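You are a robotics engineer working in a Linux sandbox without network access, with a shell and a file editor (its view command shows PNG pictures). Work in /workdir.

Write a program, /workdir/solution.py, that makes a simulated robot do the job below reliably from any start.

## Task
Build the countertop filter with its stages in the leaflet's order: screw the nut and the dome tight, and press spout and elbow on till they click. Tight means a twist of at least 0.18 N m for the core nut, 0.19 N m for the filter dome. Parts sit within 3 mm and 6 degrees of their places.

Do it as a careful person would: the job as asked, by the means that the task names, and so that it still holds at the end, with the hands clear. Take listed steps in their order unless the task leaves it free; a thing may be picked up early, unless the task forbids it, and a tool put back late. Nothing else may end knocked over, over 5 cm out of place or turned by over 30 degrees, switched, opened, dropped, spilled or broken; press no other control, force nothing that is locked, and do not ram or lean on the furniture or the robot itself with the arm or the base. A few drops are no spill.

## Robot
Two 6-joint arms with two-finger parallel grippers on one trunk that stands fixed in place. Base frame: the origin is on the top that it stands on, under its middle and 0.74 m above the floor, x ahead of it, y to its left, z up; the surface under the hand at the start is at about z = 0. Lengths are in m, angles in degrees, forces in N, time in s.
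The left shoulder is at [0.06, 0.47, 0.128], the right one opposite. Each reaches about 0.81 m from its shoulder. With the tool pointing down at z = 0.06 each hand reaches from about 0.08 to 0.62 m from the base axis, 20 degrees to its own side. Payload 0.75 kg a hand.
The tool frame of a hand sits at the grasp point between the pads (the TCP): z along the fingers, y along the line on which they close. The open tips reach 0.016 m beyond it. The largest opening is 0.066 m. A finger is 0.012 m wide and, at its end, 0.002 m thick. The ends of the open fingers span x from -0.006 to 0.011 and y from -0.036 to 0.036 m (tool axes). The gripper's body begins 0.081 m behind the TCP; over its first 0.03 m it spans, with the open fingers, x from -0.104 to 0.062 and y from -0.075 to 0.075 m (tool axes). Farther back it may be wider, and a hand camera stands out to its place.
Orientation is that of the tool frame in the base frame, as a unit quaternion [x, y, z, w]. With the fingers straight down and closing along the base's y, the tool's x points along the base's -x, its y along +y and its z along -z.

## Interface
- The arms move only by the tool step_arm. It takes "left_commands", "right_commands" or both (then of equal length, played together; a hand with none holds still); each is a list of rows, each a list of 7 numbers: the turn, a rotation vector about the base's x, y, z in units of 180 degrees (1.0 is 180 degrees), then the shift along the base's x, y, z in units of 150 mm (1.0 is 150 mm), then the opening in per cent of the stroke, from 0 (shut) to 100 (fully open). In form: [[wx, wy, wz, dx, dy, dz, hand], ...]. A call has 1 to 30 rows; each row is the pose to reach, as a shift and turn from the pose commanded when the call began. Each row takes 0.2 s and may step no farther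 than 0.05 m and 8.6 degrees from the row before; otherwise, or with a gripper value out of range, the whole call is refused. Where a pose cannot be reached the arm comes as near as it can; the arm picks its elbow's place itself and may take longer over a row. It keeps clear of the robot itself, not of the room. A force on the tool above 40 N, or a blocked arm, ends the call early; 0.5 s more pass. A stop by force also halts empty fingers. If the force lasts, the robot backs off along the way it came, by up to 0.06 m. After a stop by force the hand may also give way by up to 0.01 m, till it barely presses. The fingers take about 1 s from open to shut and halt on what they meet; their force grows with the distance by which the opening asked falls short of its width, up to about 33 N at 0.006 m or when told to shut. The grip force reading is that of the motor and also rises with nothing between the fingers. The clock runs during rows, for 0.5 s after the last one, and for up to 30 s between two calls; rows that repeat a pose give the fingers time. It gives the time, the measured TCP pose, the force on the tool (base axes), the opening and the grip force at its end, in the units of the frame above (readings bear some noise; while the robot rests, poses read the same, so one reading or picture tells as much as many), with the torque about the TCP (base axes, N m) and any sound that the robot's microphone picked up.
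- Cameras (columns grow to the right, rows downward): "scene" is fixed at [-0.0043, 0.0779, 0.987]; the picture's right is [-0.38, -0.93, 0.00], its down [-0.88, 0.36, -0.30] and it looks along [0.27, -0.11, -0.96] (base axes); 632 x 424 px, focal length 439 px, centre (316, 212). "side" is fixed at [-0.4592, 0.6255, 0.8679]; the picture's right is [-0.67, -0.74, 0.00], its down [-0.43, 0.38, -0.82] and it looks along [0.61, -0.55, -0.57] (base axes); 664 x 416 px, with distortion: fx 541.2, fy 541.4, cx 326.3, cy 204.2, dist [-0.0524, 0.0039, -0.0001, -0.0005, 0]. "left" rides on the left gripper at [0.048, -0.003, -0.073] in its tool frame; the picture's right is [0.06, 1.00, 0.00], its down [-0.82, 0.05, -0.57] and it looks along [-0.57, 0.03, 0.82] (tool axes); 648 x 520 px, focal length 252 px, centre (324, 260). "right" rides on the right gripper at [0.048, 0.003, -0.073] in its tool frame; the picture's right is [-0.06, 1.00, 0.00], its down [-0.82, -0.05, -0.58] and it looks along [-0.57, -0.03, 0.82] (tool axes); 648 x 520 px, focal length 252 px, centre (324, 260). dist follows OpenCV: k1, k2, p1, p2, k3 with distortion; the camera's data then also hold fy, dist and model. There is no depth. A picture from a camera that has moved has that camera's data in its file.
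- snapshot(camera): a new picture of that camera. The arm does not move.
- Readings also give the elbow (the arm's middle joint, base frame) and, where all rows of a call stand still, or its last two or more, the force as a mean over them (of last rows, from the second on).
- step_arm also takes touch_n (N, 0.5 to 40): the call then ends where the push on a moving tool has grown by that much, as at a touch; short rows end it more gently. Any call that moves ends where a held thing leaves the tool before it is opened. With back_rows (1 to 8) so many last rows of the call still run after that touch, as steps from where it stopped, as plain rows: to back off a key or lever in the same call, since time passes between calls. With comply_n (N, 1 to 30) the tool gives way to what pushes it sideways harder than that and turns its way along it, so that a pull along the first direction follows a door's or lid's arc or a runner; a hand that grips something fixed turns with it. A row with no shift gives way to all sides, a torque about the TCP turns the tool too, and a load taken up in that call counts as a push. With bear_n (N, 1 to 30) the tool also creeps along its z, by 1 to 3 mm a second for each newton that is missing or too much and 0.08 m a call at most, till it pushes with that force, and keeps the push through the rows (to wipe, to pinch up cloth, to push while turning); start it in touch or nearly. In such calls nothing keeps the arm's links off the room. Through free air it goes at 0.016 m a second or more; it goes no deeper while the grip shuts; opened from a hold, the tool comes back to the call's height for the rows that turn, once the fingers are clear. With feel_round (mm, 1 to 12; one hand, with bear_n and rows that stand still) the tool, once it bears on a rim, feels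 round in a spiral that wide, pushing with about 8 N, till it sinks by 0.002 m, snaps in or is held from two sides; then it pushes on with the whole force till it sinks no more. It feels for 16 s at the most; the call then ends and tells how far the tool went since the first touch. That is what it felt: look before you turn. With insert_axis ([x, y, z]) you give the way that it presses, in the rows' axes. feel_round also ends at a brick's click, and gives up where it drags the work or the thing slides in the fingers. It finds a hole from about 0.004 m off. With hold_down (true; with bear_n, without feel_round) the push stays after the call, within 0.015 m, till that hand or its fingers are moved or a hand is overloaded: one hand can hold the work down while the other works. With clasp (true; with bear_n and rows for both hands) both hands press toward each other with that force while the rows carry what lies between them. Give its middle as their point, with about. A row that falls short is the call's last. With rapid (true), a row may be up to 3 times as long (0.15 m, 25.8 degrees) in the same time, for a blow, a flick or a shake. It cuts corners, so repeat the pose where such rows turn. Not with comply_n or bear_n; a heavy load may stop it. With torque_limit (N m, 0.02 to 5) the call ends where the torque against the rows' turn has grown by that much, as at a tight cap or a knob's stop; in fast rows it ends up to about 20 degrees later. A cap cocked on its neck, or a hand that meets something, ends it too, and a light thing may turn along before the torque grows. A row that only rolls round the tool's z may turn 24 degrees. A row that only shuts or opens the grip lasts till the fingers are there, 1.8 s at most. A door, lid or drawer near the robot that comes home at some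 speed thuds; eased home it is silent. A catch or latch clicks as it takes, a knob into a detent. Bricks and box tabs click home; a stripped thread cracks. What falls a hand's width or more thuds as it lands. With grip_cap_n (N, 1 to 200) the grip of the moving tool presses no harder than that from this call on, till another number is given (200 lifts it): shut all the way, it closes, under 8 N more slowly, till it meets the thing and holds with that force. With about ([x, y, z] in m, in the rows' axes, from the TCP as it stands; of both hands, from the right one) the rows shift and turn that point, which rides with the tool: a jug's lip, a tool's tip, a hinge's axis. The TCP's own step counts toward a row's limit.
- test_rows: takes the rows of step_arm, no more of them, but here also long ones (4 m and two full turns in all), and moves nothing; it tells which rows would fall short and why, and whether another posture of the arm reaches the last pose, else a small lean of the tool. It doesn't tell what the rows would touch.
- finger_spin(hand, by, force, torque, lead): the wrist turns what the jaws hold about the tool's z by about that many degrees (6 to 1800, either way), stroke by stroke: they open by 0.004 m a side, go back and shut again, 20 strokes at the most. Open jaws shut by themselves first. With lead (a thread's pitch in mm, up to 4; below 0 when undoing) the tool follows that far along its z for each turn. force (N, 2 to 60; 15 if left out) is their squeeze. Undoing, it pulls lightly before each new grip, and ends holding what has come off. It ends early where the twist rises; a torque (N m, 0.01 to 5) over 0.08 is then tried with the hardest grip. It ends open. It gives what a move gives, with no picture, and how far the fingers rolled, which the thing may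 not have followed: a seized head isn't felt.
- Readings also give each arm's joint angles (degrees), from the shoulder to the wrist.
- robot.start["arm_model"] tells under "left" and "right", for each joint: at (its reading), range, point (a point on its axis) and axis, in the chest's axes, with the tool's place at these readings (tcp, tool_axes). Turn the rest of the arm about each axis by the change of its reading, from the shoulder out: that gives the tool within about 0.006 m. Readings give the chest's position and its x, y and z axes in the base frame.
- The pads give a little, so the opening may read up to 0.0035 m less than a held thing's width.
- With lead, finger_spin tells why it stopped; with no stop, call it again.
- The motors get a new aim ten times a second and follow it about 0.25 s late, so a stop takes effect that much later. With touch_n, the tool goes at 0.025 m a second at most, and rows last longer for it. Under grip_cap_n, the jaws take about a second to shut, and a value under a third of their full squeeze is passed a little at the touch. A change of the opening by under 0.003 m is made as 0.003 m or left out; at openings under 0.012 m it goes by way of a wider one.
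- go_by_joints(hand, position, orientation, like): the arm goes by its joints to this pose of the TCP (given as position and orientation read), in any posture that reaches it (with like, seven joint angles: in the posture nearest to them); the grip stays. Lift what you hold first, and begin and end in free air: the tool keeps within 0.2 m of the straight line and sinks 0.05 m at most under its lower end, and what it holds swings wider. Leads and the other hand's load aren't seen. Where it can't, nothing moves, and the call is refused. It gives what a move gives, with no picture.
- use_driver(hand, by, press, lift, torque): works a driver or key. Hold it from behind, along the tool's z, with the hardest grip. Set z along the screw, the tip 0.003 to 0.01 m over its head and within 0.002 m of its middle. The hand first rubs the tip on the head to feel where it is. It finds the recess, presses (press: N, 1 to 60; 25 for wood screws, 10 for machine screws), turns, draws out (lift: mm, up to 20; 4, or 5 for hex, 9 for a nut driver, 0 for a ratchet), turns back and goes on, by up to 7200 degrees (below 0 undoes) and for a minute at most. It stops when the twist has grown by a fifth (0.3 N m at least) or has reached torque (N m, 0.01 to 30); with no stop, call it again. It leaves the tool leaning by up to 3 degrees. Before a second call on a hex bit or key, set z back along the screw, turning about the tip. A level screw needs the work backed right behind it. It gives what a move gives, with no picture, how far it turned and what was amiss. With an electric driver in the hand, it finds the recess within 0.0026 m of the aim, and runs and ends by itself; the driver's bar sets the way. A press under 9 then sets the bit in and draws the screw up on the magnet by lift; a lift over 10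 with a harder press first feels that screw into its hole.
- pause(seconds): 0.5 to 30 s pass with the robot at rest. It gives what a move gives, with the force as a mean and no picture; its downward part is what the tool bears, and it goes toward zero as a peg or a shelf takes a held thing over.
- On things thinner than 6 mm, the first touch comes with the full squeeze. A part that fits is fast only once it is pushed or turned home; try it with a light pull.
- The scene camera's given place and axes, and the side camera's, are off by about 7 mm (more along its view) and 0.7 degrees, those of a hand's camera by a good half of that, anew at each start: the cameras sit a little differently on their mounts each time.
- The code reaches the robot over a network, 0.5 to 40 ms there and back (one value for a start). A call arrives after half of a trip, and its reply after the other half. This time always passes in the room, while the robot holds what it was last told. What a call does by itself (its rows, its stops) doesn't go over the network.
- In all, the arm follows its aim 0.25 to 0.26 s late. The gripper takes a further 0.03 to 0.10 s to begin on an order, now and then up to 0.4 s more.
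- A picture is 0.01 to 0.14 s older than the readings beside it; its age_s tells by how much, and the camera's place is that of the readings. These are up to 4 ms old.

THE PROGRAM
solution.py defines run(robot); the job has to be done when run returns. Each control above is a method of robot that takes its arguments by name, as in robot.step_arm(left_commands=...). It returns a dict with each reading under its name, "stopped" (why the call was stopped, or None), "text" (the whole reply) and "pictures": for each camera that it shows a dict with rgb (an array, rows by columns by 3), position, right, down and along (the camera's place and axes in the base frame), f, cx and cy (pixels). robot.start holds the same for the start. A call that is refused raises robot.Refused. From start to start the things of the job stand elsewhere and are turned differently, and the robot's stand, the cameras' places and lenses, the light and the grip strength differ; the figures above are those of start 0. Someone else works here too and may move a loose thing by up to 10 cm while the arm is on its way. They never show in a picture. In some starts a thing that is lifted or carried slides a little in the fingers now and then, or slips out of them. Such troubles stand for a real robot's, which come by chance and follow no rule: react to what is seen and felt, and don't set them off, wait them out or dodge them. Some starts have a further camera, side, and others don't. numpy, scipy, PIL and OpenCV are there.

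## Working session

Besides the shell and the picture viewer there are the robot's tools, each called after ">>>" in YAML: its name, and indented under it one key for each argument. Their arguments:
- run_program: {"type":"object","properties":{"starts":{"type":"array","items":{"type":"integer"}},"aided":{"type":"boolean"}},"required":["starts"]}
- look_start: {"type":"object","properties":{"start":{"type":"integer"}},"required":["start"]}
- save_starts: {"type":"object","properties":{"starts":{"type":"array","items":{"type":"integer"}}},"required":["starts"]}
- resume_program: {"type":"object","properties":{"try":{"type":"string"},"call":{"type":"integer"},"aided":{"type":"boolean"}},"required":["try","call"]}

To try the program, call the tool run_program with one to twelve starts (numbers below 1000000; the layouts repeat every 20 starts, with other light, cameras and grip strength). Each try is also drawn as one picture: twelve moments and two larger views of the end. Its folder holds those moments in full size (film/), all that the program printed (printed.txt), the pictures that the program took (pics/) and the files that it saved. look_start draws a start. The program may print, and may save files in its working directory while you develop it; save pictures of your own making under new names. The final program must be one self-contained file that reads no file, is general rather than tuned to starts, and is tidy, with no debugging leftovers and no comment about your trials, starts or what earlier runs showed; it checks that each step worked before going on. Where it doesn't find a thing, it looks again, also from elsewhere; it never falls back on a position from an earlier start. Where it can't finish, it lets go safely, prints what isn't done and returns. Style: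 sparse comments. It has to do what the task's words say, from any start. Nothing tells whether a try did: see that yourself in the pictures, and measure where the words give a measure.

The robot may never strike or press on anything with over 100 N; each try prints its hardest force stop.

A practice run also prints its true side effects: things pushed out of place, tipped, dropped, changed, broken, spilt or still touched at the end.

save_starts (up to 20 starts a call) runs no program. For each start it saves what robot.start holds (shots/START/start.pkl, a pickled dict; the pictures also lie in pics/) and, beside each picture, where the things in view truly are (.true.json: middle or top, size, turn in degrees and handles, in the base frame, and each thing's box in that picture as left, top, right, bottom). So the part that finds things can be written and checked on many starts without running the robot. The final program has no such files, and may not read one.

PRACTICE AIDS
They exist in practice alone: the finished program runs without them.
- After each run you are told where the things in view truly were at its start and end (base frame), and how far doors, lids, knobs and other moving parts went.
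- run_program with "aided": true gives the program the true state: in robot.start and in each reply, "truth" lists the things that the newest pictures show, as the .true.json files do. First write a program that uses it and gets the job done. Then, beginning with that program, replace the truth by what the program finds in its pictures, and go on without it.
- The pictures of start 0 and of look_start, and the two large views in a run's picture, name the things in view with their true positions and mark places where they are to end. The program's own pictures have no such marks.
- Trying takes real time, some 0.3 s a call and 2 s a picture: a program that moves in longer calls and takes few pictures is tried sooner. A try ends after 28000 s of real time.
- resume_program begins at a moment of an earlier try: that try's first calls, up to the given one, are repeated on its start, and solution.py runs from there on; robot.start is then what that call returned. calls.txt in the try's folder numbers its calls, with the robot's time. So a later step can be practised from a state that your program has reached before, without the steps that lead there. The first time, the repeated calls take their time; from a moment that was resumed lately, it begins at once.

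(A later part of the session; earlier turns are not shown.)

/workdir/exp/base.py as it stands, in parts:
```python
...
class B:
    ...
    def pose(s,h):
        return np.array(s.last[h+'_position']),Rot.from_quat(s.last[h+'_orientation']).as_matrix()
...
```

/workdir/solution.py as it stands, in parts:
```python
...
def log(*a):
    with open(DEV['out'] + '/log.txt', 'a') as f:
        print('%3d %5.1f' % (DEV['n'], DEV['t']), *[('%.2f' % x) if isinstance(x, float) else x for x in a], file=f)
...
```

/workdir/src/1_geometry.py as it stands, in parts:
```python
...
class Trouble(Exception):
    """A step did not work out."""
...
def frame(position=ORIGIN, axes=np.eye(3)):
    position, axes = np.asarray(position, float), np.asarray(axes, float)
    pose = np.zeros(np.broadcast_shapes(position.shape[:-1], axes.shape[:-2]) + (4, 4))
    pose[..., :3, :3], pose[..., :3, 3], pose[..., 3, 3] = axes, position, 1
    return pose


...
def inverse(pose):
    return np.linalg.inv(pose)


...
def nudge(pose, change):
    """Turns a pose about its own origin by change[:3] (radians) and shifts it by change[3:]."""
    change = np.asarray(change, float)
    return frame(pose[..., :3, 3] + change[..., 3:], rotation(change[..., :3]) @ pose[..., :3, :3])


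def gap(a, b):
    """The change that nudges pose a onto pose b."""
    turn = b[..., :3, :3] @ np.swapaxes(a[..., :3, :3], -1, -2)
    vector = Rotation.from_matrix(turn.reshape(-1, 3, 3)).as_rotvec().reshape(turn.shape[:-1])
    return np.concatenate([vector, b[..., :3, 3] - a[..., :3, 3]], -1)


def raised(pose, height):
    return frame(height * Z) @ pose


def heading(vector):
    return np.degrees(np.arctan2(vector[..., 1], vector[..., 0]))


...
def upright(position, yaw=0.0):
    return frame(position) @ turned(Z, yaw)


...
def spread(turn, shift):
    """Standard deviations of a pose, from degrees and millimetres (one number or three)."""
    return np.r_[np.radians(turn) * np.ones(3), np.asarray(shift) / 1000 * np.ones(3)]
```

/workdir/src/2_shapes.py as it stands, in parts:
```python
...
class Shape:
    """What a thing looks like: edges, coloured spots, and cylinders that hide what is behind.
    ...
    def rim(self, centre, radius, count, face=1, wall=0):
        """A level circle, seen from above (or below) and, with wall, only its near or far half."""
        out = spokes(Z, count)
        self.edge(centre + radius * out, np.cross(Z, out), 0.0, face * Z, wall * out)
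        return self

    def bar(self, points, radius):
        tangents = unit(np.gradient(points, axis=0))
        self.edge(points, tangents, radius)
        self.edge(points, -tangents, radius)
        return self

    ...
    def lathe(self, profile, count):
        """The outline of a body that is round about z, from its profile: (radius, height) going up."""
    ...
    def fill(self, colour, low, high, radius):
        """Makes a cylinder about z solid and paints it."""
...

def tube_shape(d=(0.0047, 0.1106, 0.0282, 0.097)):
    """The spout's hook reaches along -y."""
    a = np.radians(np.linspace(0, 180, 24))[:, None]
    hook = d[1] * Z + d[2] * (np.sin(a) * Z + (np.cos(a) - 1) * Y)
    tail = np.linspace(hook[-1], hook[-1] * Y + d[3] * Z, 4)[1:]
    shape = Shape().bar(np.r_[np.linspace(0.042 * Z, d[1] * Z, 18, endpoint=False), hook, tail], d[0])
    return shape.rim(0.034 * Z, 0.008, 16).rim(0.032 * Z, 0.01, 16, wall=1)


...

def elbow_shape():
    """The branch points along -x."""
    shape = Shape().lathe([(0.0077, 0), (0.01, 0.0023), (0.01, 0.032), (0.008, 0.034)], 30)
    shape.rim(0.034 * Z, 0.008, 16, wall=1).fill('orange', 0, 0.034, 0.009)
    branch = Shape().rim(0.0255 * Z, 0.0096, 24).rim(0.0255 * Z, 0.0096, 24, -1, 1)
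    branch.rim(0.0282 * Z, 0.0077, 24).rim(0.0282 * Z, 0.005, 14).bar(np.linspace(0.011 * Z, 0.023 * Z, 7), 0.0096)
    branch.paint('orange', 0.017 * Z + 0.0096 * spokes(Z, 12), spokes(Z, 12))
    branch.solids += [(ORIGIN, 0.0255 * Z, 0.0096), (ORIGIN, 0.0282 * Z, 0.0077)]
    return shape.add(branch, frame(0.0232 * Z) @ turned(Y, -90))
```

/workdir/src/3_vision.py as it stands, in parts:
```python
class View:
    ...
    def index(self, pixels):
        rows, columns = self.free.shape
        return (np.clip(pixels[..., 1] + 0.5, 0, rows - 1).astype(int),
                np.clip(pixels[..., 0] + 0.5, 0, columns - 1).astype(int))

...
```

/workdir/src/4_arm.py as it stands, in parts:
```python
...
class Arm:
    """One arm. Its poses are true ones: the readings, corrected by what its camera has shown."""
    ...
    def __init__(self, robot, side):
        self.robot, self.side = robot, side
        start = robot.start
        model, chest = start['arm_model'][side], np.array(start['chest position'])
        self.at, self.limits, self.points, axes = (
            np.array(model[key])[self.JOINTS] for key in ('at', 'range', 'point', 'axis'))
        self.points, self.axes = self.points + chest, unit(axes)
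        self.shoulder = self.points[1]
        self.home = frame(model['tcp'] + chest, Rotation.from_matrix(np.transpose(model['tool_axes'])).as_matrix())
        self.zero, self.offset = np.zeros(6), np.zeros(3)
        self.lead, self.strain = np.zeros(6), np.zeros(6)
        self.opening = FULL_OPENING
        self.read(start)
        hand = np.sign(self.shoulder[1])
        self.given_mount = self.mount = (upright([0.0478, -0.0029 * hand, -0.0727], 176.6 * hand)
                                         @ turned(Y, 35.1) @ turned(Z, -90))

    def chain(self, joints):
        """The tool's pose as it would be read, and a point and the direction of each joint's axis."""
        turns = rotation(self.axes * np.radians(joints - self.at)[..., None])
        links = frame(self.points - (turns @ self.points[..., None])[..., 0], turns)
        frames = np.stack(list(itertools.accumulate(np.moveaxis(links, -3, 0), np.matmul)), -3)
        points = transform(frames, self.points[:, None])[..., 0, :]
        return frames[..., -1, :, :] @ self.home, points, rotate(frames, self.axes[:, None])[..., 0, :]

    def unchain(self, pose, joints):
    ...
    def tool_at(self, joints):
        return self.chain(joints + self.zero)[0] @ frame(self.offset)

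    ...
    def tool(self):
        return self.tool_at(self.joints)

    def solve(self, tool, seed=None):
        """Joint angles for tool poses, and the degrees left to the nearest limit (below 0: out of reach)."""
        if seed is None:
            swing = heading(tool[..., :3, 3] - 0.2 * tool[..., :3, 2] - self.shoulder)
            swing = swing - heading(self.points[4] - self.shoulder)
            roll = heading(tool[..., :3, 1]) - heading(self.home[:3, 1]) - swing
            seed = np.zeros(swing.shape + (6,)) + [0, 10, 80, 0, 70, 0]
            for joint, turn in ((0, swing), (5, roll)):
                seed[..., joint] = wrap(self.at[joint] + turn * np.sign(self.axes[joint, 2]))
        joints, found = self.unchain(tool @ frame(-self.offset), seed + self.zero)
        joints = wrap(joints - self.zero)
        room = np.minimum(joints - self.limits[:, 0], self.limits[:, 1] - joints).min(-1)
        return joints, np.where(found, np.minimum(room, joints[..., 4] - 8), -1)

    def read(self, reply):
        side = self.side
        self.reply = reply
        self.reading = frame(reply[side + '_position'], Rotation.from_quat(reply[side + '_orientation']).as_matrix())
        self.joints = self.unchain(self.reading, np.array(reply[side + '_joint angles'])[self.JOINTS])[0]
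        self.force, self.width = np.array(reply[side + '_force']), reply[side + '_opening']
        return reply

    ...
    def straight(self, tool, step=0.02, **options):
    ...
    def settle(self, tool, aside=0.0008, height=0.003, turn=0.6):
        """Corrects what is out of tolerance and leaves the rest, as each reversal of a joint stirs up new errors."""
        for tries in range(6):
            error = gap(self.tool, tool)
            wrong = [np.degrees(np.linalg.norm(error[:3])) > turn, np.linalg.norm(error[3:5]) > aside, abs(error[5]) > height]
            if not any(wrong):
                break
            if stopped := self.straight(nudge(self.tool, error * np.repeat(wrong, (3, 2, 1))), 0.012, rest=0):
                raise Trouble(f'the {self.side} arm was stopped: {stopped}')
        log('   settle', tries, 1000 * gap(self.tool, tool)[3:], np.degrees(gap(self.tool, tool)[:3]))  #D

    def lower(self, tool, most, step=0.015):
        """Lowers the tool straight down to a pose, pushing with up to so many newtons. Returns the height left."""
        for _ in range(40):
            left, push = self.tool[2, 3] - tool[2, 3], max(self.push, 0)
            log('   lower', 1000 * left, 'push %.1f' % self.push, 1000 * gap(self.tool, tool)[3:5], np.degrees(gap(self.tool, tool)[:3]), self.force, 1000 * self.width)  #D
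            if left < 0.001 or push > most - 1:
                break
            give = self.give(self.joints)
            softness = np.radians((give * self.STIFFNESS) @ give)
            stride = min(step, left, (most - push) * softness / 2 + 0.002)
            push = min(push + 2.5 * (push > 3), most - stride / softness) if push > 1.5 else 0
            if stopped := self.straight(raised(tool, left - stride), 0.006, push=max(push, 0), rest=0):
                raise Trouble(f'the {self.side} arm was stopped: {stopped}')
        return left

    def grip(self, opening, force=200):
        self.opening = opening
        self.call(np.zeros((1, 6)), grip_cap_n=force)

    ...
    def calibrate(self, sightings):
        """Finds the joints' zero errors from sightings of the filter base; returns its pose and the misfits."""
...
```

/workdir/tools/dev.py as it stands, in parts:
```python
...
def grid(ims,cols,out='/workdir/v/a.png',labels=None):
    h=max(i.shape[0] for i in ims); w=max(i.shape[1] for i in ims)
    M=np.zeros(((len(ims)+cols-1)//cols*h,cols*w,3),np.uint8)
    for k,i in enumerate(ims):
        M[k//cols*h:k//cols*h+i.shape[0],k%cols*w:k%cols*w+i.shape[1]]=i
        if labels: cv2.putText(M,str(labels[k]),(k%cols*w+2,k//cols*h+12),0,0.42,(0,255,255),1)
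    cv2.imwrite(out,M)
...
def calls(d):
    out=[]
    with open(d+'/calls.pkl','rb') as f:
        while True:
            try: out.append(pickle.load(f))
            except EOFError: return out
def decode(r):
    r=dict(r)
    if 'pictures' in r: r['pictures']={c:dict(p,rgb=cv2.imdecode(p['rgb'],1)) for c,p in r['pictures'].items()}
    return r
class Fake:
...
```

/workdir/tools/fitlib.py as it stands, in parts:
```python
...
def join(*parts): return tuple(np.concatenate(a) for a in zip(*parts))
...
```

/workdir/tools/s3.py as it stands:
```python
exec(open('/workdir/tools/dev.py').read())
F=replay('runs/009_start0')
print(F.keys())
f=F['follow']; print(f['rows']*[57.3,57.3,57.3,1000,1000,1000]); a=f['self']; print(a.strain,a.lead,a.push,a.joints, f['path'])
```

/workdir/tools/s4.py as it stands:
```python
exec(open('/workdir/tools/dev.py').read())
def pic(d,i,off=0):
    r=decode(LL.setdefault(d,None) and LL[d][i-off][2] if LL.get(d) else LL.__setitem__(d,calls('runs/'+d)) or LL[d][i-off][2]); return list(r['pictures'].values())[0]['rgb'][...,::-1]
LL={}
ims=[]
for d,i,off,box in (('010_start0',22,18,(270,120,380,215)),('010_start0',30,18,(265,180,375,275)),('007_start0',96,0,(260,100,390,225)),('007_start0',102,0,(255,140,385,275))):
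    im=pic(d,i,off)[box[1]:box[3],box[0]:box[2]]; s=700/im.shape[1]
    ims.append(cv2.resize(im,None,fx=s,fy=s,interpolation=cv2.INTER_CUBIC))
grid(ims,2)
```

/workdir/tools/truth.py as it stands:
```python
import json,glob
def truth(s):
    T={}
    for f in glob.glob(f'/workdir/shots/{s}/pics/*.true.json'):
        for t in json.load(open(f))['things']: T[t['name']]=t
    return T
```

```bash
cd /workdir; cat src/5_parts.py src/6_job.py src/0_dev.txt tools/build.py tools/dev.py
```

```text
class Part:
    """A part of the filter, in a frame at the middle of its underside.

    seat: its place on the base. width: between the fingers. hold: the height at which it is gripped.
    leans: the fingers' possible leans. rests: its underside's height on the tray.
    """

    def __init__(self, name, shape, seat, height, width, hold, leans, rests=0.004, squeeze=20, bulk=None):
        self.name, self.shape, self.seat, self.height, self.width = name, shape, seat, height, width
        self.hold, self.leans, self.rests, self.squeeze = hold, np.array(leans, float), rests, squeeze
        self.round = not seat[:2, 3].any()
        self.bulk = bulk or [(ORIGIN, height * Z, width / 2)]
        self.points = np.concatenate([centre + radius * spokes(unit(b - a), 8) for a, b, radius in self.bulk
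                                      for centre in np.linspace(a, b, 2 + int(np.linalg.norm(b - a) / 0.02))])


def disc(name, shape, radius, height, level, hold, leans, **more):
    return Part(name, shape, frame(level * Z), height, 2 * radius, hold, leans, **more)


SEAL = disc('core seal', washer_shape('red', 0.01885, 0.004), 0.019, 0.004, BOSS_TOP, 0.004, [38], rests=0.012, squeeze=200)
STAGES = [disc(name + ' stage', stage_shape(colour), 0.022, 0.02, BOSS_TOP + 0.004 + 0.02 * k, 0.013, [35, 40])
          for k, (name, colour) in enumerate([('sediment', 'white'), ('alloy', 'gold'), ('carbon', 'black'),
                                              ('mineral', 'pink'), ('stone', 'green')])]
PLATE = disc('pressure plate', washer_shape('grey', 0.0208, 0.008), 0.021, 0.008, BOSS_TOP + 0.104, 0.008, [30, 35], rests=0.012)
NUT = disc('core nut', nut_shape(), 0.014, 0.014, BOSS_TOP + 0.112, 0.01, [0])
DOME = Part('filter dome', dome_shape(), frame(SLAB_TOP * Z), 0.163, 0.059, 0.15, [20, 25, 30, 35])
SPOUT = Part('spout', tube_shape(), frame(OUTLET + COLLAR_TOP * Z), 0.144, 0.008, 0.1, [0, 10, 20],
             bulk=[(ORIGIN, 0.035 * Z, 0.012), (0.035 * Z, 0.144 * Z, 0.005), (0.125 * Z, 0.125 * Z - 0.06 * Y, 0.019)])
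ELBOW = Part('inlet elbow', elbow_shape(), frame(INLET + COLLAR_TOP * Z), 0.034, 0.02, 0.024, [40, 45, 50, 55],
             bulk=[(ORIGIN, 0.034 * Z, 0.01), (0.024 * Z, 0.024 * Z - 0.028 * X, 0.01)])
PARTS = [SEAL, *STAGES, PLATE, NUT, DOME, SPOUT, ELBOW]
BASE = base_shape()
BASE_BULK = [(x * X, x * X + SLAB_TOP * Z, 0.06) for x in (-0.035, 0, 0.035)] + [
    (ORIGIN, BOSS_TOP * Z, 0.025), (ORIGIN, STUD_TOP * Z, 0.006),
    (OUTLET, OUTLET + NIPPLE_TOP * Z, 0.008), (INLET, INLET + NIPPLE_TOP * Z, 0.008)]
TRUNK = [(ORIGIN, 0.05 * Z, 0.05), (ORIGIN, Z, 0.03)]
PEDESTAL = [(ORIGIN, 0.03 * Z, 0.11), (ORIGIN, 0.2 * Z, 0.07)]
PAD = np.array([0.0025, 0, 0.009])


def placed(solids, pose):
    return [(*transform(pose, np.array([a, b])), radius) for a, b, radius in solids]


def distance(points, solids):
    """The least distance of each set of points from these cylinders."""
    least = np.full(points.shape[:-2], np.inf)
    for a, b, radius in solids:
        axis, length = unit(b - a), np.linalg.norm(b - a)
        along = (points - a) @ axis
        aside = np.sqrt(np.maximum(((points - a) ** 2).sum(-1) - along ** 2, 0)) - radius
        beyond = np.abs(along - length / 2) - length / 2
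        apart = np.hypot(np.maximum(aside, 0), np.maximum(beyond, 0)) + np.minimum(np.maximum(aside, beyond), 0)
        least = np.minimum(least, apart.min(-1))
    return least


class Job:
    def __init__(self, robot):
        self.robot = robot
        self.arms = {side: Arm(robot, side) for side in ('left', 'right')}
        self.base = None
        self.places = {}
        self.built = []
        self.held = None
        self.far = 0.45

    # Moving about

    def obstacles(self, without=None):
        solids = list(TRUNK)
        for arm in self.arms.values():
            solids += placed(PEDESTAL, frame(arm.shoulder * [1, 1, 0]))
        if self.base is not None:
            solids += placed(BASE_BULK, self.base)
        for part in PARTS:
            if part in self.built:
                pose = self.base @ part.seat
            else:
                pose = self.places.get(part.name)
            if pose is not None and part is not without:
                solids += placed(part.bulk, pose)
        return solids

    def clearance(self, tools, opening, without=None, load=None):
        points = hand_points(opening) if load is None else np.r_[hand_points(opening), load]
        points = transform(tools, points)
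        behind = (self.far + 0.4 * points[..., 2] - points[..., 0]).min(-1)
        return np.minimum(distance(points, self.obstacles(without)), np.minimum(behind, points[..., 2].min(-1)))

    def travel(self, arm, tool, without=None):
        """Goes to a pose by the lowest way that keeps clear of things."""
        load, width = None, max(arm.width, arm.opening)
        if self.held:
            without, load = self.held[0], transform(self.held[1], self.held[0].points)
        start, best = arm.tool, (-np.inf, None)
        ends = self.clearance(np.array([start, tool]), width, without, load)
        for lift, slant in itertools.product(np.arange(0, 0.25, 0.03), (0, 1)):
            level = min(start[2, 3], tool[2, 3]) + lift
            legs = []
            for end in (start, tool):
                rise = max(level - end[2, 3], 0) * (Z - slant * end[:3, 2] * [1, 1, 0] / max(-end[2, 2], 0.5))
                legs.append(arm.solve(frame(np.linspace(ORIGIN, rise, 2 + int(np.linalg.norm(rise) / 0.03))) @ end))
            if min(legs[0][1][1:].min(), legs[1][1].min()) < 0:
                continue
            path = np.r_[legs[0][0][1:], arm.swing_path(legs[0][0][-1], legs[1][0][-1]), legs[1][0][-2::-1]]
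            path = path[np.abs(np.diff(path, axis=0, prepend=arm.joints[None])).max(1) > 0.01]
            if not len(path):
                return
            tools = arm.tool_at(path)
            away = np.linalg.norm(tools[:, None, :3, 3] - [start[:3, 3], tool[:3, 3]], axis=2)
            wanted = np.minimum(0.025, (ends - 0.004 + 0.15 * away).min(1))
            margin = (self.clearance(tools, width, without, load) - wanted).min()
            if margin > best[0]:
                best = margin, path
            if margin > 0:
                break
        log('travel', arm.side, 1000 * tool[:3, 3], 'lift', lift, slant, 'margin %.1f' % (1000 * best[0]), 1000 * ends)  #D
        if best[0] < -0.015:
            raise Trouble(f'the {arm.side} arm finds no clear way')
        if stopped := arm.follow(best[1]):
            raise Trouble(f'the {arm.side} arm was stopped on its way: {stopped}')

    def choose(self, arm, tools, opening, without=None, lift=0.05, cost=0.0):
        """The most comfortable of these tool poses, and its cost."""
        joints, room = arm.solve(tools)
        room = np.minimum(room, arm.solve(raised(tools, lift), joints)[1])
        clear = np.full(len(tools), -1.0)
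        clear[room > 2] = self.clearance(tools[room > 2], opening, without)
        cost = cost + np.abs(joints[:, 3]) / 60 + np.abs(joints[:, 5]) / 200 + np.maximum(25 - room, 0) / 10
        cost += np.maximum(0.015 - clear, 0) * 200
        return cost.argmin(), cost.min()

    def park(self, arm):
        self.travel(arm, pointing(arm.shoulder + [0.14, 0.04 * np.sign(arm.shoulder[1]), 0.16], 0, 0))

    def aim(self, arm, target, yaw, lean, reach, roll=0):
        """The tool pose from which the camera has the target in the free part of its picture."""
        tool = pointing(ORIGIN, yaw, lean) @ turned(Z, roll)
        sight = arm.mount[:3, 3] + reach * rotate(arm.mount, unit(np.array([0, -0.42, 1])))
        return frame(target - rotate(tool, sight)) @ tool

    # Looking

    def survey(self):
        for arm in self.arms.values():
            self.park(arm)
        view = View(self.robot.snapshot(camera='scene')['pictures']['scene'])
        low, high = (0.08, -0.55), (0.55, 0.55)
        self.base = scan(view, BASE, low, high, 0, np.arange(0, 360, 10), 0.005)[0][1]
        for part in PARTS:
            if part is not SPOUT:
                found = scan(view, part.shape, low, high, part.rests, [0] if part.round else np.arange(0, 360, 45), 0.003)
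                self.places[part.name] = found[0][1]
        self.far = max(pose[0, 3] for pose in self.places.values()) + 0.07

    def assembly(self):
        shape = Shape().add(BASE, np.eye(4))
        for part in self.built:
            shape.add(part.shape, part.seat)
        return shape

    def calibrate(self, arm):
        arm.find_mount()
        sightings = []
        bearing = heading(self.base[:3, 3] - arm.shoulder)
        for yaw, lean, reach, roll in ((0, 15, 0.31, 0), (0, 15, 0.29, 60), (0, 15, 0.29, -60), (45, 30, 0.26, 20),
                                       (-45, 30, 0.26, -20), (0, 45, 0.22, 0), (0, 25, 0.25, 0)):
            tools = self.aim(arm, self.base[:3, 3] + 0.03 * Z, bearing + yaw * np.array([1, 0.5]), lean, reach, roll)
            tool = tools[self.choose(arm, tools, FULL_OPENING, lift=0, cost=np.array([0, 1.0]))[0]]
            try:
                self.travel(arm, tool)
            except Trouble as trouble:
                log(trouble)  #D
                continue
            view = arm.look()
            rough = spread((3, 3, 5), (20, 20, 8)) if len(sightings) < 3 else spread(1.2, 5)
            start = search([view], BASE, self.base, rough, 4000)
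            fit = Fit([view], BASE, start, spread(4, 20))
            note('base', view, fit)  #D
            if fit.quality > 0.5:
                sightings.append((view, fit))
                self.base, misfits = arm.calibrate(sightings)

    def see_base(self, view, sigma=spread((0.3, 0.3, 1.5), (3, 3, 1))):
        fit = refine([view], self.assembly(), self.base, sigma)
        note('base', view, fit)  #D
        return fit

    def see_held(self, arm, view, sigma=spread(3, 2)):
        part, grasp = self.held
        fit = refine([view], part.shape, arm.tool @ grasp, sigma)
        note('held', view, fit, 'moved', 1000 * gap(arm.tool @ grasp, fit.pose)[3:], np.degrees(gap(arm.tool @ grasp, fit.pose)[:3]))  #D
        self.held = part, inverse(arm.tool) @ fit.pose
        for a, b, radius in placed(part.bulk, fit.pose):
            view.cover(np.concatenate([end + radius * spokes(unit(b - a), 16) for end in (a, b)]))
        return fit

    # Handling

    def grasps(self, part, lean):
        return pointing(part.hold * Z, np.arange(0, 360, 10.0), lean) @ frame(-PAD)

    def pick(self, arm, part, lean):
        arm.opening = min(part.width + 0.024, FULL_OPENING)
        pose = self.places[part.name]
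        grasps = self.grasps(part, lean)
        grasp = grasps[self.choose(arm, pose @ grasps, arm.opening, part)[0]]
        for back, height, shift in ((0.06, 0.02, 15), (0, 0.025, 3)):
            self.travel(arm, raised(pose @ grasp @ frame(-back * Z), height))
            view = arm.look()
            fit = refine([view], part.shape, pose, spread((1, 1, 0.01), (shift, shift, 2)))
            note(part.name, view, fit)  #D
            pose = self.places[part.name] = upright(fit.pose[:3, 3])
        arm.settle(raised(pose @ grasp, 0.015), 0.001, 0.004)
        arm.straight(raised(pose @ grasp, 0.002), 0.006, rest=0)
        arm.settle(pose @ grasp, 0.001, 0.001, 1)
        arm.grip(0, part.squeeze)
        log('gripped', 1000 * arm.width, arm.reply[arm.side + '_gripper_force'])  #D
        self.held = part, inverse(arm.tool) @ pose
        del self.places[part.name]
        arm.straight(raised(arm.tool, 0.025), 0.01, rest=0)

    def over(self, level, yaw):
        """The tool pose that holds the round part upright on the core's axis, at this height."""
        tool = inverse(self.held[1])
        tool = turned(Z, yaw + 90 - heading(tool[:, 1])) @ tool
        return frame(self.base[:3, 3] + level * Z) @ tool

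    def align(self, arm, part):
        yaws = np.arange(0, 360, 10.0)
        level = part.seat[2, 3]
        yaw = yaws[self.choose(arm, self.over(level, yaws), part.width + 0.01, lift=STUD_TOP + 0.02 - level)[0]]
        self.travel(arm, frame(-0.025 * rotate(turned(Z, yaw), X)) @ self.over(STUD_TOP + 0.015, yaw))
        for k in range(2):
            view = arm.look()
            self.see_held(arm, view)
            pose = self.see_base(view).pose
            self.base = upright(pose[:3, 3], heading(pose[:, 0]))
            arm.settle(self.over(STUD_TOP + 0.007, yaw))
        return yaw

    def thread_on(self, arm, part):
        yaw = self.align(arm, part)
        checkpoint(self, part.name + ' aligned', yaw=yaw)  #D
        arm.lower(self.over(part.seat[2, 3] + 0.002, yaw), 26 if part is SEAL else 10)
        view = arm.look()
        self.see_held(arm, view)
        self.see_base(view)
        arm.straight(arm.tool, push=0)
        arm.grip(part.width + 0.012)
        self.held = None
        self.built.append(part)
        arm.straight(frame(-0.06 * rotate(turned(Z, yaw), X) + 0.03 * Z) @ arm.tool, 0.015)
        view = arm.look()
        self.see_base(view)
        note('seated', view, refine([view], part.shape, self.base @ part.seat, spread(1, (1, 1, 3))))  #D


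def run(robot):
    job = Job(robot)
    job.survey()
    left, right = job.arms['left'], job.arms['right']
    job.calibrate(left)
    for part in [SEAL] + STAGES[:1]:
        checkpoint(job, part.name)
        job.pick(left, part, part.leans[0])
        job.thread_on(left, part)
    checkpoint(job, 'end')


import os, pickle, time
np.set_printoptions(precision=2, suppress=True, linewidth=200)
DEV = dict(calls=[], trace=[], n=0, t=0, quiet=False, out='.')
def log(*a):
    with open(DEV['out'] + '/log.txt', 'a') as f:
        print('%3d %5.1f' % (DEV['n'], DEV['t']), *[('%.2f' % x) if isinstance(x, float) else x for x in a], file=f)
def trace(kind, **k): DEV['trace'].append((kind, k))
def note(tag, view, fit, *a):
    log(tag, 'q %.2f n %d c %.2f' % (fit.quality, fit.count, getattr(fit, 'colour', 0)), 1000 * fit.pose[:3, 3], 'tilt', np.degrees(fit.pose[:2, 2]), 'yaw %.1f' % heading(fit.pose[:, 0]), *a)
    im = np.clip(view.image[..., ::-1], 0, 255).astype(np.uint8).copy(); im[~view.free] //= 2
    im = cv2.resize(im, None, fx=2, fy=2)
    if id(view) in getattr(fit, 'marks', {}):
        for p, o, g in zip(*fit.marks[id(view)]):
            cv2.circle(im, tuple(map(int, (2 * p + 0.5).round())), 1, (0, 255, 0) if abs(o) < 1 and g > 0.034 else (0, 0, 255), -1)
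    os.makedirs(DEV['out'] + '/fits', exist_ok=True)
    cv2.imwrite(DEV['out'] + '/fits/%03d_%s.jpg' % (DEV['n'], tag.replace(' ', '_')), im, [1, 85])
class Recorder:
    def __init__(s, robot):
        s.robot, s.start, s.Refused = robot, robot.start, robot.Refused
        s.keep('start', {}, robot.start)
    def keep(s, name, k, r):
        r = dict(r)
        if 'pictures' in r:
            r['pictures'] = {c: dict(p, rgb=cv2.imencode('.png', p['rgb'], [16, 1])[1]) for c, p in r['pictures'].items()}
        with open('calls.pkl', 'ab') as f: pickle.dump((name, k, r), f)
    def __getattr__(s, name):
        def call(**k):
            DEV['n'] += 1
            r = getattr(s.robot, name)(**k); s.keep(name, k, r)
            DEV['t'] = r.get('t', DEV['t']); DEV['truth'] = r.get('truth', DEV.get('truth'))
            usual = ('stops so far', 'left_', 'right_', 'chest', 't:', 'left joints allow', 'right joints allow', 'taken', 'truth')
            odd = [l for l in r['text'].split('\n') if l and not l.startswith(usual)]
            if odd and name != 'snapshot': log('      >>', name, odd)
            return r
        return call
class _Out(pickle.Pickler):
    def persistent_id(s, o): return o.name if isinstance(o, Part) else None
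class _In(pickle.Unpickler):
    def persistent_load(s, n): return next(p for p in PARTS if p.name == n)
def checkpoint(job, tag, **extra):
    log('=====', tag)
    st = dict(job={k: v for k, v in job.__dict__.items() if k not in ('robot', 'arms')}, n=DEV['n'], extra=extra,
              arms={h: {k: v for k, v in a.__dict__.items() if k != 'robot'} for h, a in job.arms.items()})
    with open(DEV['out'] + '/ck_%03d_%s.pkl' % (DEV['n'], tag.replace(' ', '_')), 'wb') as f: _Out(f).dump(st)
def restore(robot, path):
    st = _In(open(path, 'rb')).load(); job = Job.__new__(Job); job.__dict__.update(st['job']); job.robot = robot; job.arms = {}
    for h, d in st['arms'].items():
        a = job.arms[h] = Arm.__new__(Arm); a.__dict__.update(d); a.robot = robot
    DEV['n'] = st['n']
    return job, st['extra']
def truly(robot, camera, *names):
    r = robot.snapshot(camera=camera)
    for t in (r.get('truth') or {}).get('things', []) if isinstance(r.get('truth'), dict) else r.get('truth') or []:
        if any(n in t['name'] for n in names): log('   TRUE', t['name'], t['centre'], 'yaw', t.get('yaw'), 'tilt', t.get('tilt'), t.get('foot_top_z'))
    return r
import sys,glob,re
final='final' in sys.argv; extra=[a for a in sys.argv[1:] if a.endswith('.py')]
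files=sorted(glob.glob('/workdir/src/[1-9]_*.py'))
txt=''.join(open(f).read() for f in files)
if final:
    txt=''.join(l for l in txt.splitlines(True) if not l.rstrip().endswith('#D'))
else:
    txt+=open('/workdir/src/0_dev.txt').read()+''.join('\n\n'+open(f).read() for f in extra)
    txt+='''
_run = run
def run(robot):
    t0 = time.process_time()
    try: _run(Recorder(robot))
    finally:
        pickle.dump(DEV['trace'], open('trace.pkl', 'wb')); log('cpu', time.process_time() - t0)
'''
open('/workdir/solution.py','w').write(txt); compile(txt,'solution.py','exec'); print(len(txt.splitlines()),'lines')
import glob,pickle,json,time,sys,os
for _f in sorted(glob.glob('/workdir/src/[1-9]_*.py')): exec(compile(open(_f).read(),_f,'exec'))
exec(open("/workdir/src/0_dev.txt").read()); DEV["out"]="/workdir/v"
exec(open('/workdir/tools/truth.py').read())
def draw(v,shape=None,pose=None,fit=None,sc=2,crop=None,pad=25,size=None):
    im=np.clip(v.image[...,::-1],0,255).astype(np.uint8); im=im.copy(); im[~v.free]//=2
    if fit is not None and id(v) in getattr(fit,'marks',{}): px,off,g=fit.marks[id(v)]; good=(np.abs(off)<1)&(g>0.034)
    elif shape is not None:
        P,a,seen=outline(shape.edges,inverse(v.place)@pose); px=v.pixels(P)[seen]; good=np.ones(len(px),bool)
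    else: px=np.zeros((0,2)); good=[]
    H,W=v.free.shape
    if crop=='auto':
        crop=(0,0,W,H) if not len(px) else (int(np.clip(px[:,0].min()-pad,0,W-10)),int(np.clip(px[:,1].min()-pad,0,H-10)),int(np.clip(px[:,0].max()+pad,10,W)),int(np.clip(px[:,1].max()+pad,10,H)))
    if crop is None: crop=(0,0,W,H)
    im=im[crop[1]:crop[3],crop[0]:crop[2]]
    if size: sc=size/max(im.shape[:2])
    im=cv2.resize(im,None,fx=sc,fy=sc,interpolation=cv2.INTER_CUBIC)
    for p,gd in zip(px,good): cv2.circle(im,tuple(map(int,((p-crop[:2]+0.5)*sc-0.5).round())),1,(0,255,0) if gd else (0,0,255),-1)
    return im
def grid(ims,cols,out='/workdir/v/a.png',labels=None):
    h=max(i.shape[0] for i in ims); w=max(i.shape[1] for i in ims)
    M=np.zeros(((len(ims)+cols-1)//cols*h,cols*w,3),np.uint8)
    for k,i in enumerate(ims):
        M[k//cols*h:k//cols*h+i.shape[0],k%cols*w:k%cols*w+i.shape[1]]=i
        if labels: cv2.putText(M,str(labels[k]),(k%cols*w+2,k//cols*h+12),0,0.42,(0,255,255),1)
    cv2.imwrite(out,M)
def loadlog(d): return pickle.load(open(d+'/log.pkl','rb'))
def calls(d):
    out=[]
    with open(d+'/calls.pkl','rb') as f:
        while True:
            try: out.append(pickle.load(f))
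            except EOFError: return out
def decode(r):
    r=dict(r)
    if 'pictures' in r: r['pictures']={c:dict(p,rgb=cv2.imdecode(p['rgb'],1)) for c,p in r['pictures'].items()}
    return r
class Fake:
    class Refused(Exception): pass
    def __init__(s,start): s.start=start
class Replay:
    class Refused(Exception): pass
    class End(BaseException): pass
    def __init__(s,d):
        s.L=calls(d); s.start=decode(s.L[0][2]); s.i=0
    def __getattr__(s,name):
        def call(**k):
            s.i+=1; DEV['n']=s.i
            if s.i>=len(s.L): raise Replay.End()
            if s.L[s.i][0]!=name: print('mismatch',s.i,name,s.L[s.i][0]); raise Replay.End()
            return decode(s.L[s.i][2])
        return call
def replay(d,f=None):
    os.system('rm -rf /workdir/v/log.txt /workdir/v/fits'); import traceback
    try: (f or run)(Replay(d))
    except (Exception,Replay.End):
        tb=sys.exc_info()[2]; traceback.print_exc(limit=-1); fr=[]
        while tb: fr.append(tb.tb_frame); tb=tb.tb_next
        return {x.f_code.co_name:x.f_locals for x in fr}
def scatter(series,title='',size=(400,300)):
    im=np.full((size[1],size[0],3),255,np.uint8); X_=np.concatenate([s[0] for s in series]); Y_=np.concatenate([s[1] for s in series])
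    x0,x1,y0,y1=X_.min(),X_.max(),Y_.min(),Y_.max(); f=lambda x,y:(int(10+(x-x0)/(x1-x0+1e-9)*(size[0]-20)),int(size[1]-10-(y-y0)/(y1-y0+1e-9)*(size[1]-40)))
    cv2.line(im,f(0,y0),f(0,y1),(200,200,200)); cv2.line(im,f(x0,0),f(x1,0),(200,200,200))
    for s,c in zip(series,[(200,0,0),(0,0,220),(0,150,0),(0,150,200),(150,0,150)]):
        for x,y in zip(*s): cv2.circle(im,f(x,y),2,c,-1)
    cv2.putText(im,'%s x[%.2f,%.2f] y[%.2f,%.2f]'%(title,x0,x1,y0,y1),(2,14),0,0.42,(0,0,0),1); return im
```

View /workdir/start0/pics/000_scene.png

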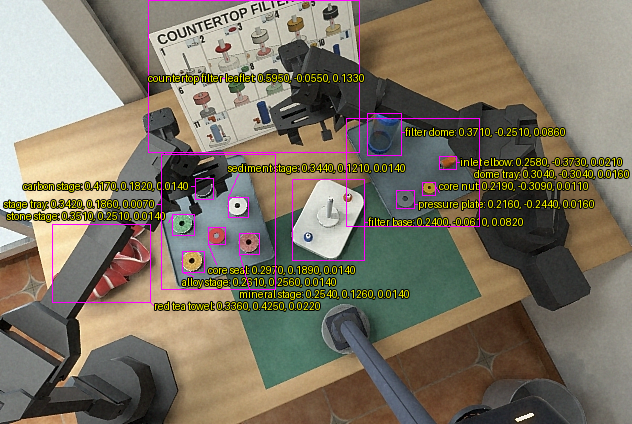

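View /workdir/start0/pics/000_side.png

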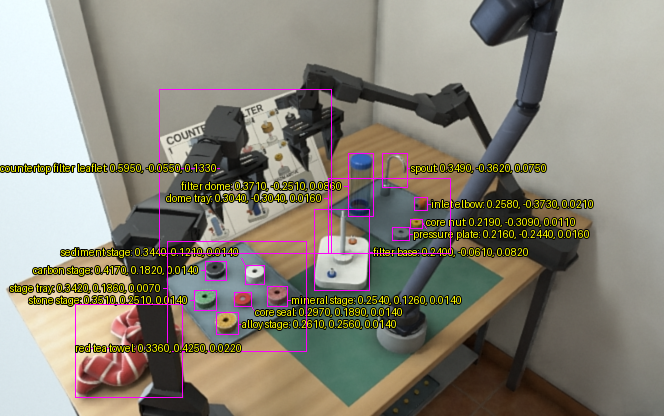

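```bash
cd /workdir; cat tools/truth.py; cat exp/s3.py exp/s4.py; cat runs/010_start0/log.txt | cut -c1-220 | head -60; ls runs/010_start0 runs/013_start0
```

```text
import json,glob
def truth(s):
    T={}
    for f in glob.glob(f'/workdir/shots/{s}/pics/*.true.json'):
        for t in json.load(open(f))['things']: T[t['name']]=t
    return T
def run(robot):
    job, extra = restore(robot, '/workdir/runs/012_start0/ck_034_right.pkl')
    left, arm = job.arms['left'], job.arms['right']
    off = job.base[:3, 3] - [0.24, -0.061, 0]
    for n, p, yaw in (('spout', (0.349 + 0.025, -0.362, 0.004), -87), ('pressure plate', (0.216, -0.244, 0.012), 0), ('core nut', (0.219, -0.309, 0.004), 0),
                      ('filter dome', (0.371, -0.251, 0.004), 0), ('inlet elbow', (0.2585, -0.382, 0.004), -87)):
        job.places[n] = upright(np.array(p) + off, yaw)
    views = []
    for part, plans in ((PLATE, ((0, 30, 0.15, 0), (0, 35, 0.09, 0))), (NUT, ((0, 10, 0.15, 0), (0, 0, 0.11, 0), (-30, 30, 0.1, 0))),
                        (ELBOW, ((0, 15, 0.16, 0), (-40, 40, 0.11, 0), (-100, 45, 0.11, 0), (60, 35, 0.11, 0))),
                        (SPOUT, ((0, 10, 0.25, 0), (0, 45, 0.19, 0), (60, 40, 0.19, 0), (-30, 45, 0.16, 0), (30, 20, 0.17, 0))),
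                        (DOME, ((0, 10, 0.27, 0), (0, 45, 0.2, 0), (-40, 40, 0.2, 0), (0, 25, 0.19, 0)))):
        at = job.places[part.name][:3, 3] + part.height / 2 * Z
        for yaw, lean, reach, roll in plans:
            tools = job.aim(arm, at, heading(at - arm.shoulder) + yaw + np.array([0, -15, 15, -30, 30.]), lean, reach, roll)
            k, cost = job.choose(arm, tools, FULL_OPENING, lift=0, cost=np.array([0, .5, .5, 1, 1]))
            try:
                if cost > 4: raise Trouble('cost %.1f' % cost)
                job.travel(arm, tools[k])
            except Trouble as t:
                log(t); continue
            v = arm.look(); log(part.name, 'view'); views.append((part.name, DEV['n'], v.place, v.free))
            pickle.dump((views, job.places), open('views.pkl', 'wb'))
def state(arm, tool, tag=''):
    log('   ', tag, 'err', 1000 * gap(arm.tool, tool)[3:], np.degrees(gap(arm.tool, tool)[:3]), 'push %.1f' % arm.push, arm.force, 1000 * arm.width)
def run(robot):
    job, extra = restore(robot, '/workdir/runs/014_start0/ck_049_felt.pkl')
    arm = job.arms['left']; yaw = extra['yaw']; arm.read(robot.start); DEV['n'] = 54
    arm.strain = 17 * arm.give(arm.joints)
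    v = arm.look(); job.see_held(arm, v, spread(5, 4))
    goal = job.over(0.042, yaw); goal[:2, 3] += [0.0003, -0.0007]
    arm.straight(raised(goal, arm.tool[2, 3] - goal[2, 3] + 0.002), push=0); state(arm, goal, 'relaxed')
    for k in range(22):
        left = arm.tool[2, 3] - goal[2, 3]
        if left < 0.002 or arm.push > 30: break
        arm.straight(raised(goal, left - min(left, 0.008)), 0.003, push=max(arm.push, 0), rest=0); state(arm, goal)
        if k % 5 == 4: v = arm.look(); f = refine([v], SEAL.shape, arm.tool @ job.held[1], spread(6, 2)); note('held', v, f)
    arm.look()
 18   0.0 travel left [300.97 157.1   91.91] lift 0.00 0 margin 21.1 [63.09 51.46]
 20  49.9 core seal q 0.93 n 74 c 0.82 [300.81 192.06   9.51] tilt [0.44 0.7 ] yaw -0.0
 20  49.9 travel left [300.19 188.55  47.15] lift 0.00 0 margin 4.0 [54.84 20.11]
 22  51.3 core seal q 0.96 n 74 c 0.86 [301.55 191.35   9.8 ] tilt [0.71 0.54] yaw -0.0
 24  53.5    settle 2 [ 0.27 -0.3   0.78] [-0.11 -0.12 -0.32]
 26  55.8    settle 1 [-0.7   0.68  0.14] [0.46 0.2  0.03]
 27  57.3 gripped 36.50 32.60
 28  58.7 travel left [222.97 -39.95 191.38] lift 0.15 0 margin 1.3 [27.02 15.04]
 30  64.8 held q 0.98 n 53 c 0.49 [227.83 -45.08 173.67] tilt [ 1.81 -2.89] yaw -119.8 moved [ 0.11 -1.12  0.25] [ 0.8  -0.28 -0.04]
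 30  64.8 base q 0.84 n 155 c 0.42 [245.87 -57.63   0.06] tilt [-0.04 -0.12] yaw 131.9
 34  69.5    settle 4 [-0.06 -0.34 -2.1 ] [-0.13 -0.31 -0.03]
 35  69.5 held q 0.98 n 54 c 0.49 [246.49 -57.91 172.97] tilt [ 0.33 -0.04] yaw -119.9 moved [ 0.38 -0.36 -0.22] [-0.13 -0.08  0.  ]
 35  69.5 base q 0.86 n 129 c 0.44 [245.94 -57.11  -0.03] tilt [ 0.   -0.18] yaw 132.0
 36  70.9    settle 1 [-0.43  0.52 -2.27] [ 0.07 -0.14 -0.15]
 37  72.5      err [-0.57 -0.14 -3.22] [0.23 0.17 0.22] push 0.0 [ 0.1 -1.4  5.3] 36.50
 38  73.8      err [-1.42 -0.55  1.11] [ 0.27  0.04 -0.35] push 0.0 [-0.7 -1.1  3.5] 36.50
 38  73.8 ===== above
 39  73.8 held q 0.89 n 53 c 0.50 [247.7  -56.91 150.99] tilt [-0.02  0.4 ] yaw -119.7 moved [ 0.27 -0.14 -0.15] [-0.08 -0.09  0.  ]
 39  73.8 base q 0.79 n 132 c 0.38 [245.9  -57.49  -0.09] tilt [-0.14 -0.08] yaw 132.0
 40  75.4     0.15 err [-0.9  -0.24 -0.61] [-0.08  0.1   0.15] push 0.3 [1.2 0.6 3.1] 36.50
 41  75.4 held q 0.96 n 54 c 0.47 [246.87 -57.05 148.69] tilt [ 0.01 -0.19] yaw -120.2
 42  76.9     0.14 err [-0.65  0.06 -3.51] [-0.1   0.26  0.38] push 2.0 [ 0.4 -2.2  7. ] 36.50
 43  76.9 held q 0.91 n 54 c 0.49 [246.57 -57.19 147.49] tilt [-0.21 -0.06] yaw -120.4
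 44  78.5     0.14 err [-1.26  0.97 -6.21] [0.38 0.83 0.38] push 5.1 [ 2.9 -5.3  9.6] 36.50
 45  78.5 held q 0.96 n 53 c 0.47 [247.05 -58.33 146.28] tilt [-0.71  0.49] yaw -120.3
 46  80.5     0.13 err [ -1.35   1.87 -11.31] [0.87 1.44 0.76] push 10.7 [ 1.4 -6.9 15.4] 36.50
 47  80.5 held q 0.94 n 54 c 0.49 [247.55 -59.21 145.39] tilt [-1.56  1.07] yaw -120.8
 47  80.5 cpu 3.23
runs/010_start0:
calls.pkl
calls.txt
ck_038_above.pkl
film
film.png
fits
log.txt
pics
printed.txt
solution.py
trace.pkl

runs/013_start0:
calls.pkl
calls.txt
film
film.png
log.txt
pics
printed.txt
solution.py
trace.pkl
views.pkl
```

```bash
cd /workdir; cat > tools/u1.py <<'E'
exec(open('/workdir/tools/dev.py').read())
st=pickle.load(open('shots/0/start.pkl','rb')); a=Arm(Fake(st),'right'); print(a.limits.tolist())
T=truth(0); print(T['countertop filter leaflet']); print(T['spout']); print(T['core nut'])
for s in range(20):
    T=truth(s); f=lambda n:('%4.0f %4.0f y%4.0f'%(1000*T[n]['centre'][0],1000*T[n]['centre'][1],T[n].get('yaw',999))) if n in T else '      -       '
    print(s,'|'.join(f(n) for n in ('countertop filter leaflet','filter base','dome tray','inlet elbow','spout','filter dome','stage tray')))
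E
python3 tools/u1.py
```

```text
[[-175.0, 175.0], [-104.0, 70.0], [2.0, 178.0], [-175.0, 175.0], [-105.0, 126.0], [-175.0, 175.0]]
{'name': 'countertop filter leaflet', 'centre': [0.595, -0.055, 0.133], 'size': [0.42, 0.193, 0.265], 'yaw': -90.0, 'tilt': 0, 'foot_top_z': [0.0, 0.265], 'box': [18, 256, 301, 520]}
{'name': 'spout', 'centre': [0.349, -0.362, 0.075], 'size': [0.02, 0.071, 0.144], 'yaw': -87.0, 'tilt': 2, 'foot_top_z': [0.002, 0.149]}
{'name': 'core nut', 'centre': [0.219, -0.309, 0.011], 'size': [0.029, 0.029, 0.014], 'yaw': -87.0, 'tilt': 0, 'foot_top_z': [0.004, 0.018]}
0  595  -55 y -90| 240  -61 y 132| 304 -304 y -87| 258 -373 y -87| 349 -362 y -87| 371 -251 y -87| 342  186 y -93
1  587 -102 y -91| 337 -115 y-154| 320 -357 y -85| 277 -427 y -85| 368 -413 y -84| 385 -300 y -85| 330  145 y -90
2  546   43 y -90| 182  -33 y -22| 280 -255 y -90| 230 -321 y -90| 322 -315 y -90| 350 -205 y -90| 280  245 y -90
3  540  104 y -89| 214   47 y -37| 265 -210 y -91| 214 -275 y -91| 306 -271 y -91| 336 -161 y -91| 280  295 y -90
4  595  -55 y -90| 355  -42 y  96| 312 -314 y -97| 255 -374 y -97| 347 -379 y -97| 388 -273 y -97| 343  195 y -91
5  586  -35 y -88| 255  -70 y  84| 324 -310 y -85| 280 -380 y -85| 371 -366 y -85| 389 -254 y -85| 331  187 y -89
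6  580  -47 y -89| 306  -59 y -97| 319 -298 y -86| 274 -367 y -86| 366 -355 y -86| 385 -243 y -86| 330  195 y -90
7  581 -103 y -91| 221  -39 y-111| 306 -317 y -89| 256 -383 y -89| 348 -377 y -89| 375 -266 y -89| 330  195 y -90
8  595  -55 y -90| 226  -62 y   5| 314 -307 y -93| 261 -371 y -93| 353 -369 y -92| 386 -261 y -93| 330  195 y -90
9  595  -55 y -90| 300  -57 y 130| 330 -311 y -89| 281 -377 y -89| 373 -370 y -89| 399 -259 y -89| 343  199 y -89
10  592  -49 y -89| 366  -62 y  30| 320 -319 y -92| 268 -384 y -92| 360 -381 y -91| 391 -271 y -92| 330  195 y -90
11  583  -32 y -88| 312  -46 y 148| 304 -296 y -85| 260 -366 y -85| 351 -352 y -85| 369 -240 y -85| 330  195 y -90
12  595   -5 y -90| 256   -6 y -46| 317 -264 y -90| 266 -329 y -90| 358 -324 y -90| 387 -214 y -90| 338  244 y -93
13  595  -55 y -90| 358  -57 y  40| 328 -298 y -88| 281 -366 y -88| 373 -357 y -87| 396 -246 y -88| 337  188 y -84
14  595  -55 y -90| 243  -50 y  59| 316 -316 y -89| 267 -382 y -89| 359 -376 y -89| 386 -265 y -89| 343  192 y -89
15  595  -55 y -90| 291  -82 y 159| 300 -307 y -90| 250 -373 y -90| 342 -368 y -90| 370 -257 y -90| 337  176 y -86
16  590   18 y -89| 375  -56 y  97| 314 -318 y -90| 264 -384 y -90| 356 -379 y -90| 385 -269 y -90| 332  183 y -90
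17  589   12 y -91| 339  -41 y 165| 330 -305 y -90| 280 -371 y -90| 372 -365 y -90| 400 -255 y -90| 332  174 y -91
18  595  -55 y -90| 300  -54 y -54| 322 -307 y -93| 269 -370 y -93| 361 -370 y -93| 395 -261 y -93| 330  195 y -90
19  573 -159 y -92| 307  -66 y-154| 317 -313 y -91| 266 -378 y -91| 358 -374 y -91| 388 -264 y -91| 330  195 y -90
```

```bash
cd /workdir; python3 - <<'E'
import re
p='src/4_arm.py'; s=open(p).read()
s=s.replace("""        self.zero, self.offset = np.zeros(6), np.zeros(3)
""","""        self.zero, self.offset, self.origin = np.zeros(6), np.zeros(3), np.zeros(3)
        self.calibrated = False
""")
s=s.replace("return self.chain(joints + self.zero)[0] @ frame(self.offset)","return frame(self.origin) @ self.chain(joints + self.zero)[0] @ frame(self.offset)")
s=s.replace("self.unchain(tool @ frame(-self.offset), seed + self.zero)","self.unchain(frame(-self.origin) @ tool @ frame(-self.offset), seed + self.zero)")
a=s.index("    def lower("); b=s.index("    def grip(")
s=s[:a]+'''    def move(self, tool, step=0.02, **options):
        if stopped := self.straight(tool, step, **options):
            raise Trouble(f'the {self.side} arm was stopped: {stopped}')

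    def lower(self, tool, most, step=0.02):
        """Lowers the tool straight down to a pose, pushing with up to so many newtons. Returns the height left."""
        for _ in range(40):
            left, push = self.tool[2, 3] - tool[2, 3], max(self.push, 0)
            log('   lower', 1000 * left, 'push %.1f' % self.push, 1000 * gap(self.tool, tool)[3:5], np.degrees(gap(self.tool, tool)[:3]), self.force, 1000 * self.width)  #D
            if left < 0.0008 or push > most - 1.5:
                break
            give = self.give(self.joints)
            softness = np.radians((give * self.STIFFNESS) @ give)
            stride = min(step, left, (most - push) * softness)
            self.move(raised(tool, left - stride), stride / 3, push=push, rest=0)
        return left

    def ease(self):
        """Takes the push off what the tool bears on."""
        self.move(self.tool, push=0, rest=0)

'''+s[b:]
s=s.replace("""            if stopped := self.straight(nudge(self.tool, error * np.repeat(wrong, (3, 2, 1))), 0.012, rest=0):
                raise Trouble(f'the {self.side} arm was stopped: {stopped}')
""","""            self.move(nudge(self.tool, error * np.repeat(wrong, (3, 2, 1))), 0.012, rest=0)
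""")
a=s.index("    def calibrate(")
s=s[:a]+'''    def calibrate(self, sightings, place):
        """Finds the joints' zero errors from sightings of the filter base at this place; returns the base's pose."""
        joints = np.array([view.joints for view, _ in sightings])
        seen = np.array([inverse(view.place) @ fit.pose for view, fit in sightings])
        weights = np.array([np.linalg.inv(np.linalg.cholesky(
            4 * np.linalg.inv(fit.information) + np.diag(spread(0.12, 0.4) ** 2))) for _, fit in sightings])
        prior = np.array([0.5, 0.8, 0.8, 2, 2, 2.5, 0.0015, 0.0015, 0.0015, 0.02, 0.02])

        def misfit(x):
            self.zero, self.offset, self.origin = np.split(np.r_[x[:-1] * prior, 0], (6, 9))
            errors = gap(self.tool_at(joints) @ self.mount @ seen, upright(place, x[-1]))
            return np.r_[(weights @ errors[..., None]).ravel(), x[:-1]]

        x = least_squares(misfit, np.r_[0 * prior, heading(sightings[0][1].pose[:, 0])], loss='soft_l1').x
        misfits = np.linalg.norm(misfit(x)[:-len(prior)].reshape(-1, 6), axis=1)
        log('calibrated', self.side, self.zero, 1000 * self.offset, 1000 * self.origin, x[-1], 'misfit', misfits)  #D
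        return upright(place, x[-1]), misfits
'''
open(p,'w').write(s)

p='src/2_shapes.py'; s=open(p).read()
a=s.index("def tube_shape("); b=s.index("def elbow_shape(")
s=s[:a]+'''def tube_shape():
    """The spout above its sleeve. The hook reaches along -y."""
    a = np.radians(np.linspace(0, 180, 24))[:, None]
    hook = 0.1106 * Z + 0.0282 * (np.sin(a) * Z + (np.cos(a) - 1) * Y)
    tail = np.linspace(hook[-1], hook[-1] * Y + 0.097 * Z, 4)[1:]
    return Shape().bar(np.r_[np.linspace(0.042 * Z, 0.1106 * Z, 18, endpoint=False), hook, tail], 0.0047)


def sleeve_shape():
    shape = Shape().lathe([(0.0077, 0), (0.01, 0.0023), (0.01, 0.032), (0.008, 0.034)], 30)
    return shape.rim(0.034 * Z, 0.008, 16, wall=1)


def socket_shape():
    return Shape().lathe([(0.014, 0), (0.014, 0.0275)], 36)


'''+s[b:]
s=s.replace('''    shape = Shape().lathe([(0.0077, 0), (0.01, 0.0023), (0.01, 0.032), (0.008, 0.034)], 30)
    shape.rim(0.034 * Z, 0.008, 16, wall=1).fill('orange', 0, 0.034, 0.009)
''','''    shape = sleeve_shape().fill('orange', 0, 0.034, 0.009)
''')
open(p,'w').write(s)
E
cat > tools/u2.py <<'E'
exec(open('/workdir/tools/dev.py').read())
L=calls('runs/013_start0'); V,P=pickle.load(open('runs/013_start0/views.pkl','rb'))
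print([(v[0],v[1]) for v in V])
ims=[]
for n,i,place,free in V:
    if n in('spout',):
        r=decode(L[i-34][2]); ims.append(r['pictures']['right']['rgb'][...,::-1])
grid(ims,3)
E
python3 tools/u2.py
```

```text
[('pressure plate', 36), ('pressure plate', 38), ('core nut', 40), ('core nut', 42), ('core nut', 44), ('inlet elbow', 46), ('inlet elbow', 48), ('inlet elbow', 50), ('inlet elbow', 53), ('spout', 55), ('spout', 57), ('spout', 59), ('spout', 61), ('spout', 63), ('filter dome', 65), ('filter dome', 67), ('filter dome', 69), ('filter dome', 71)]
```

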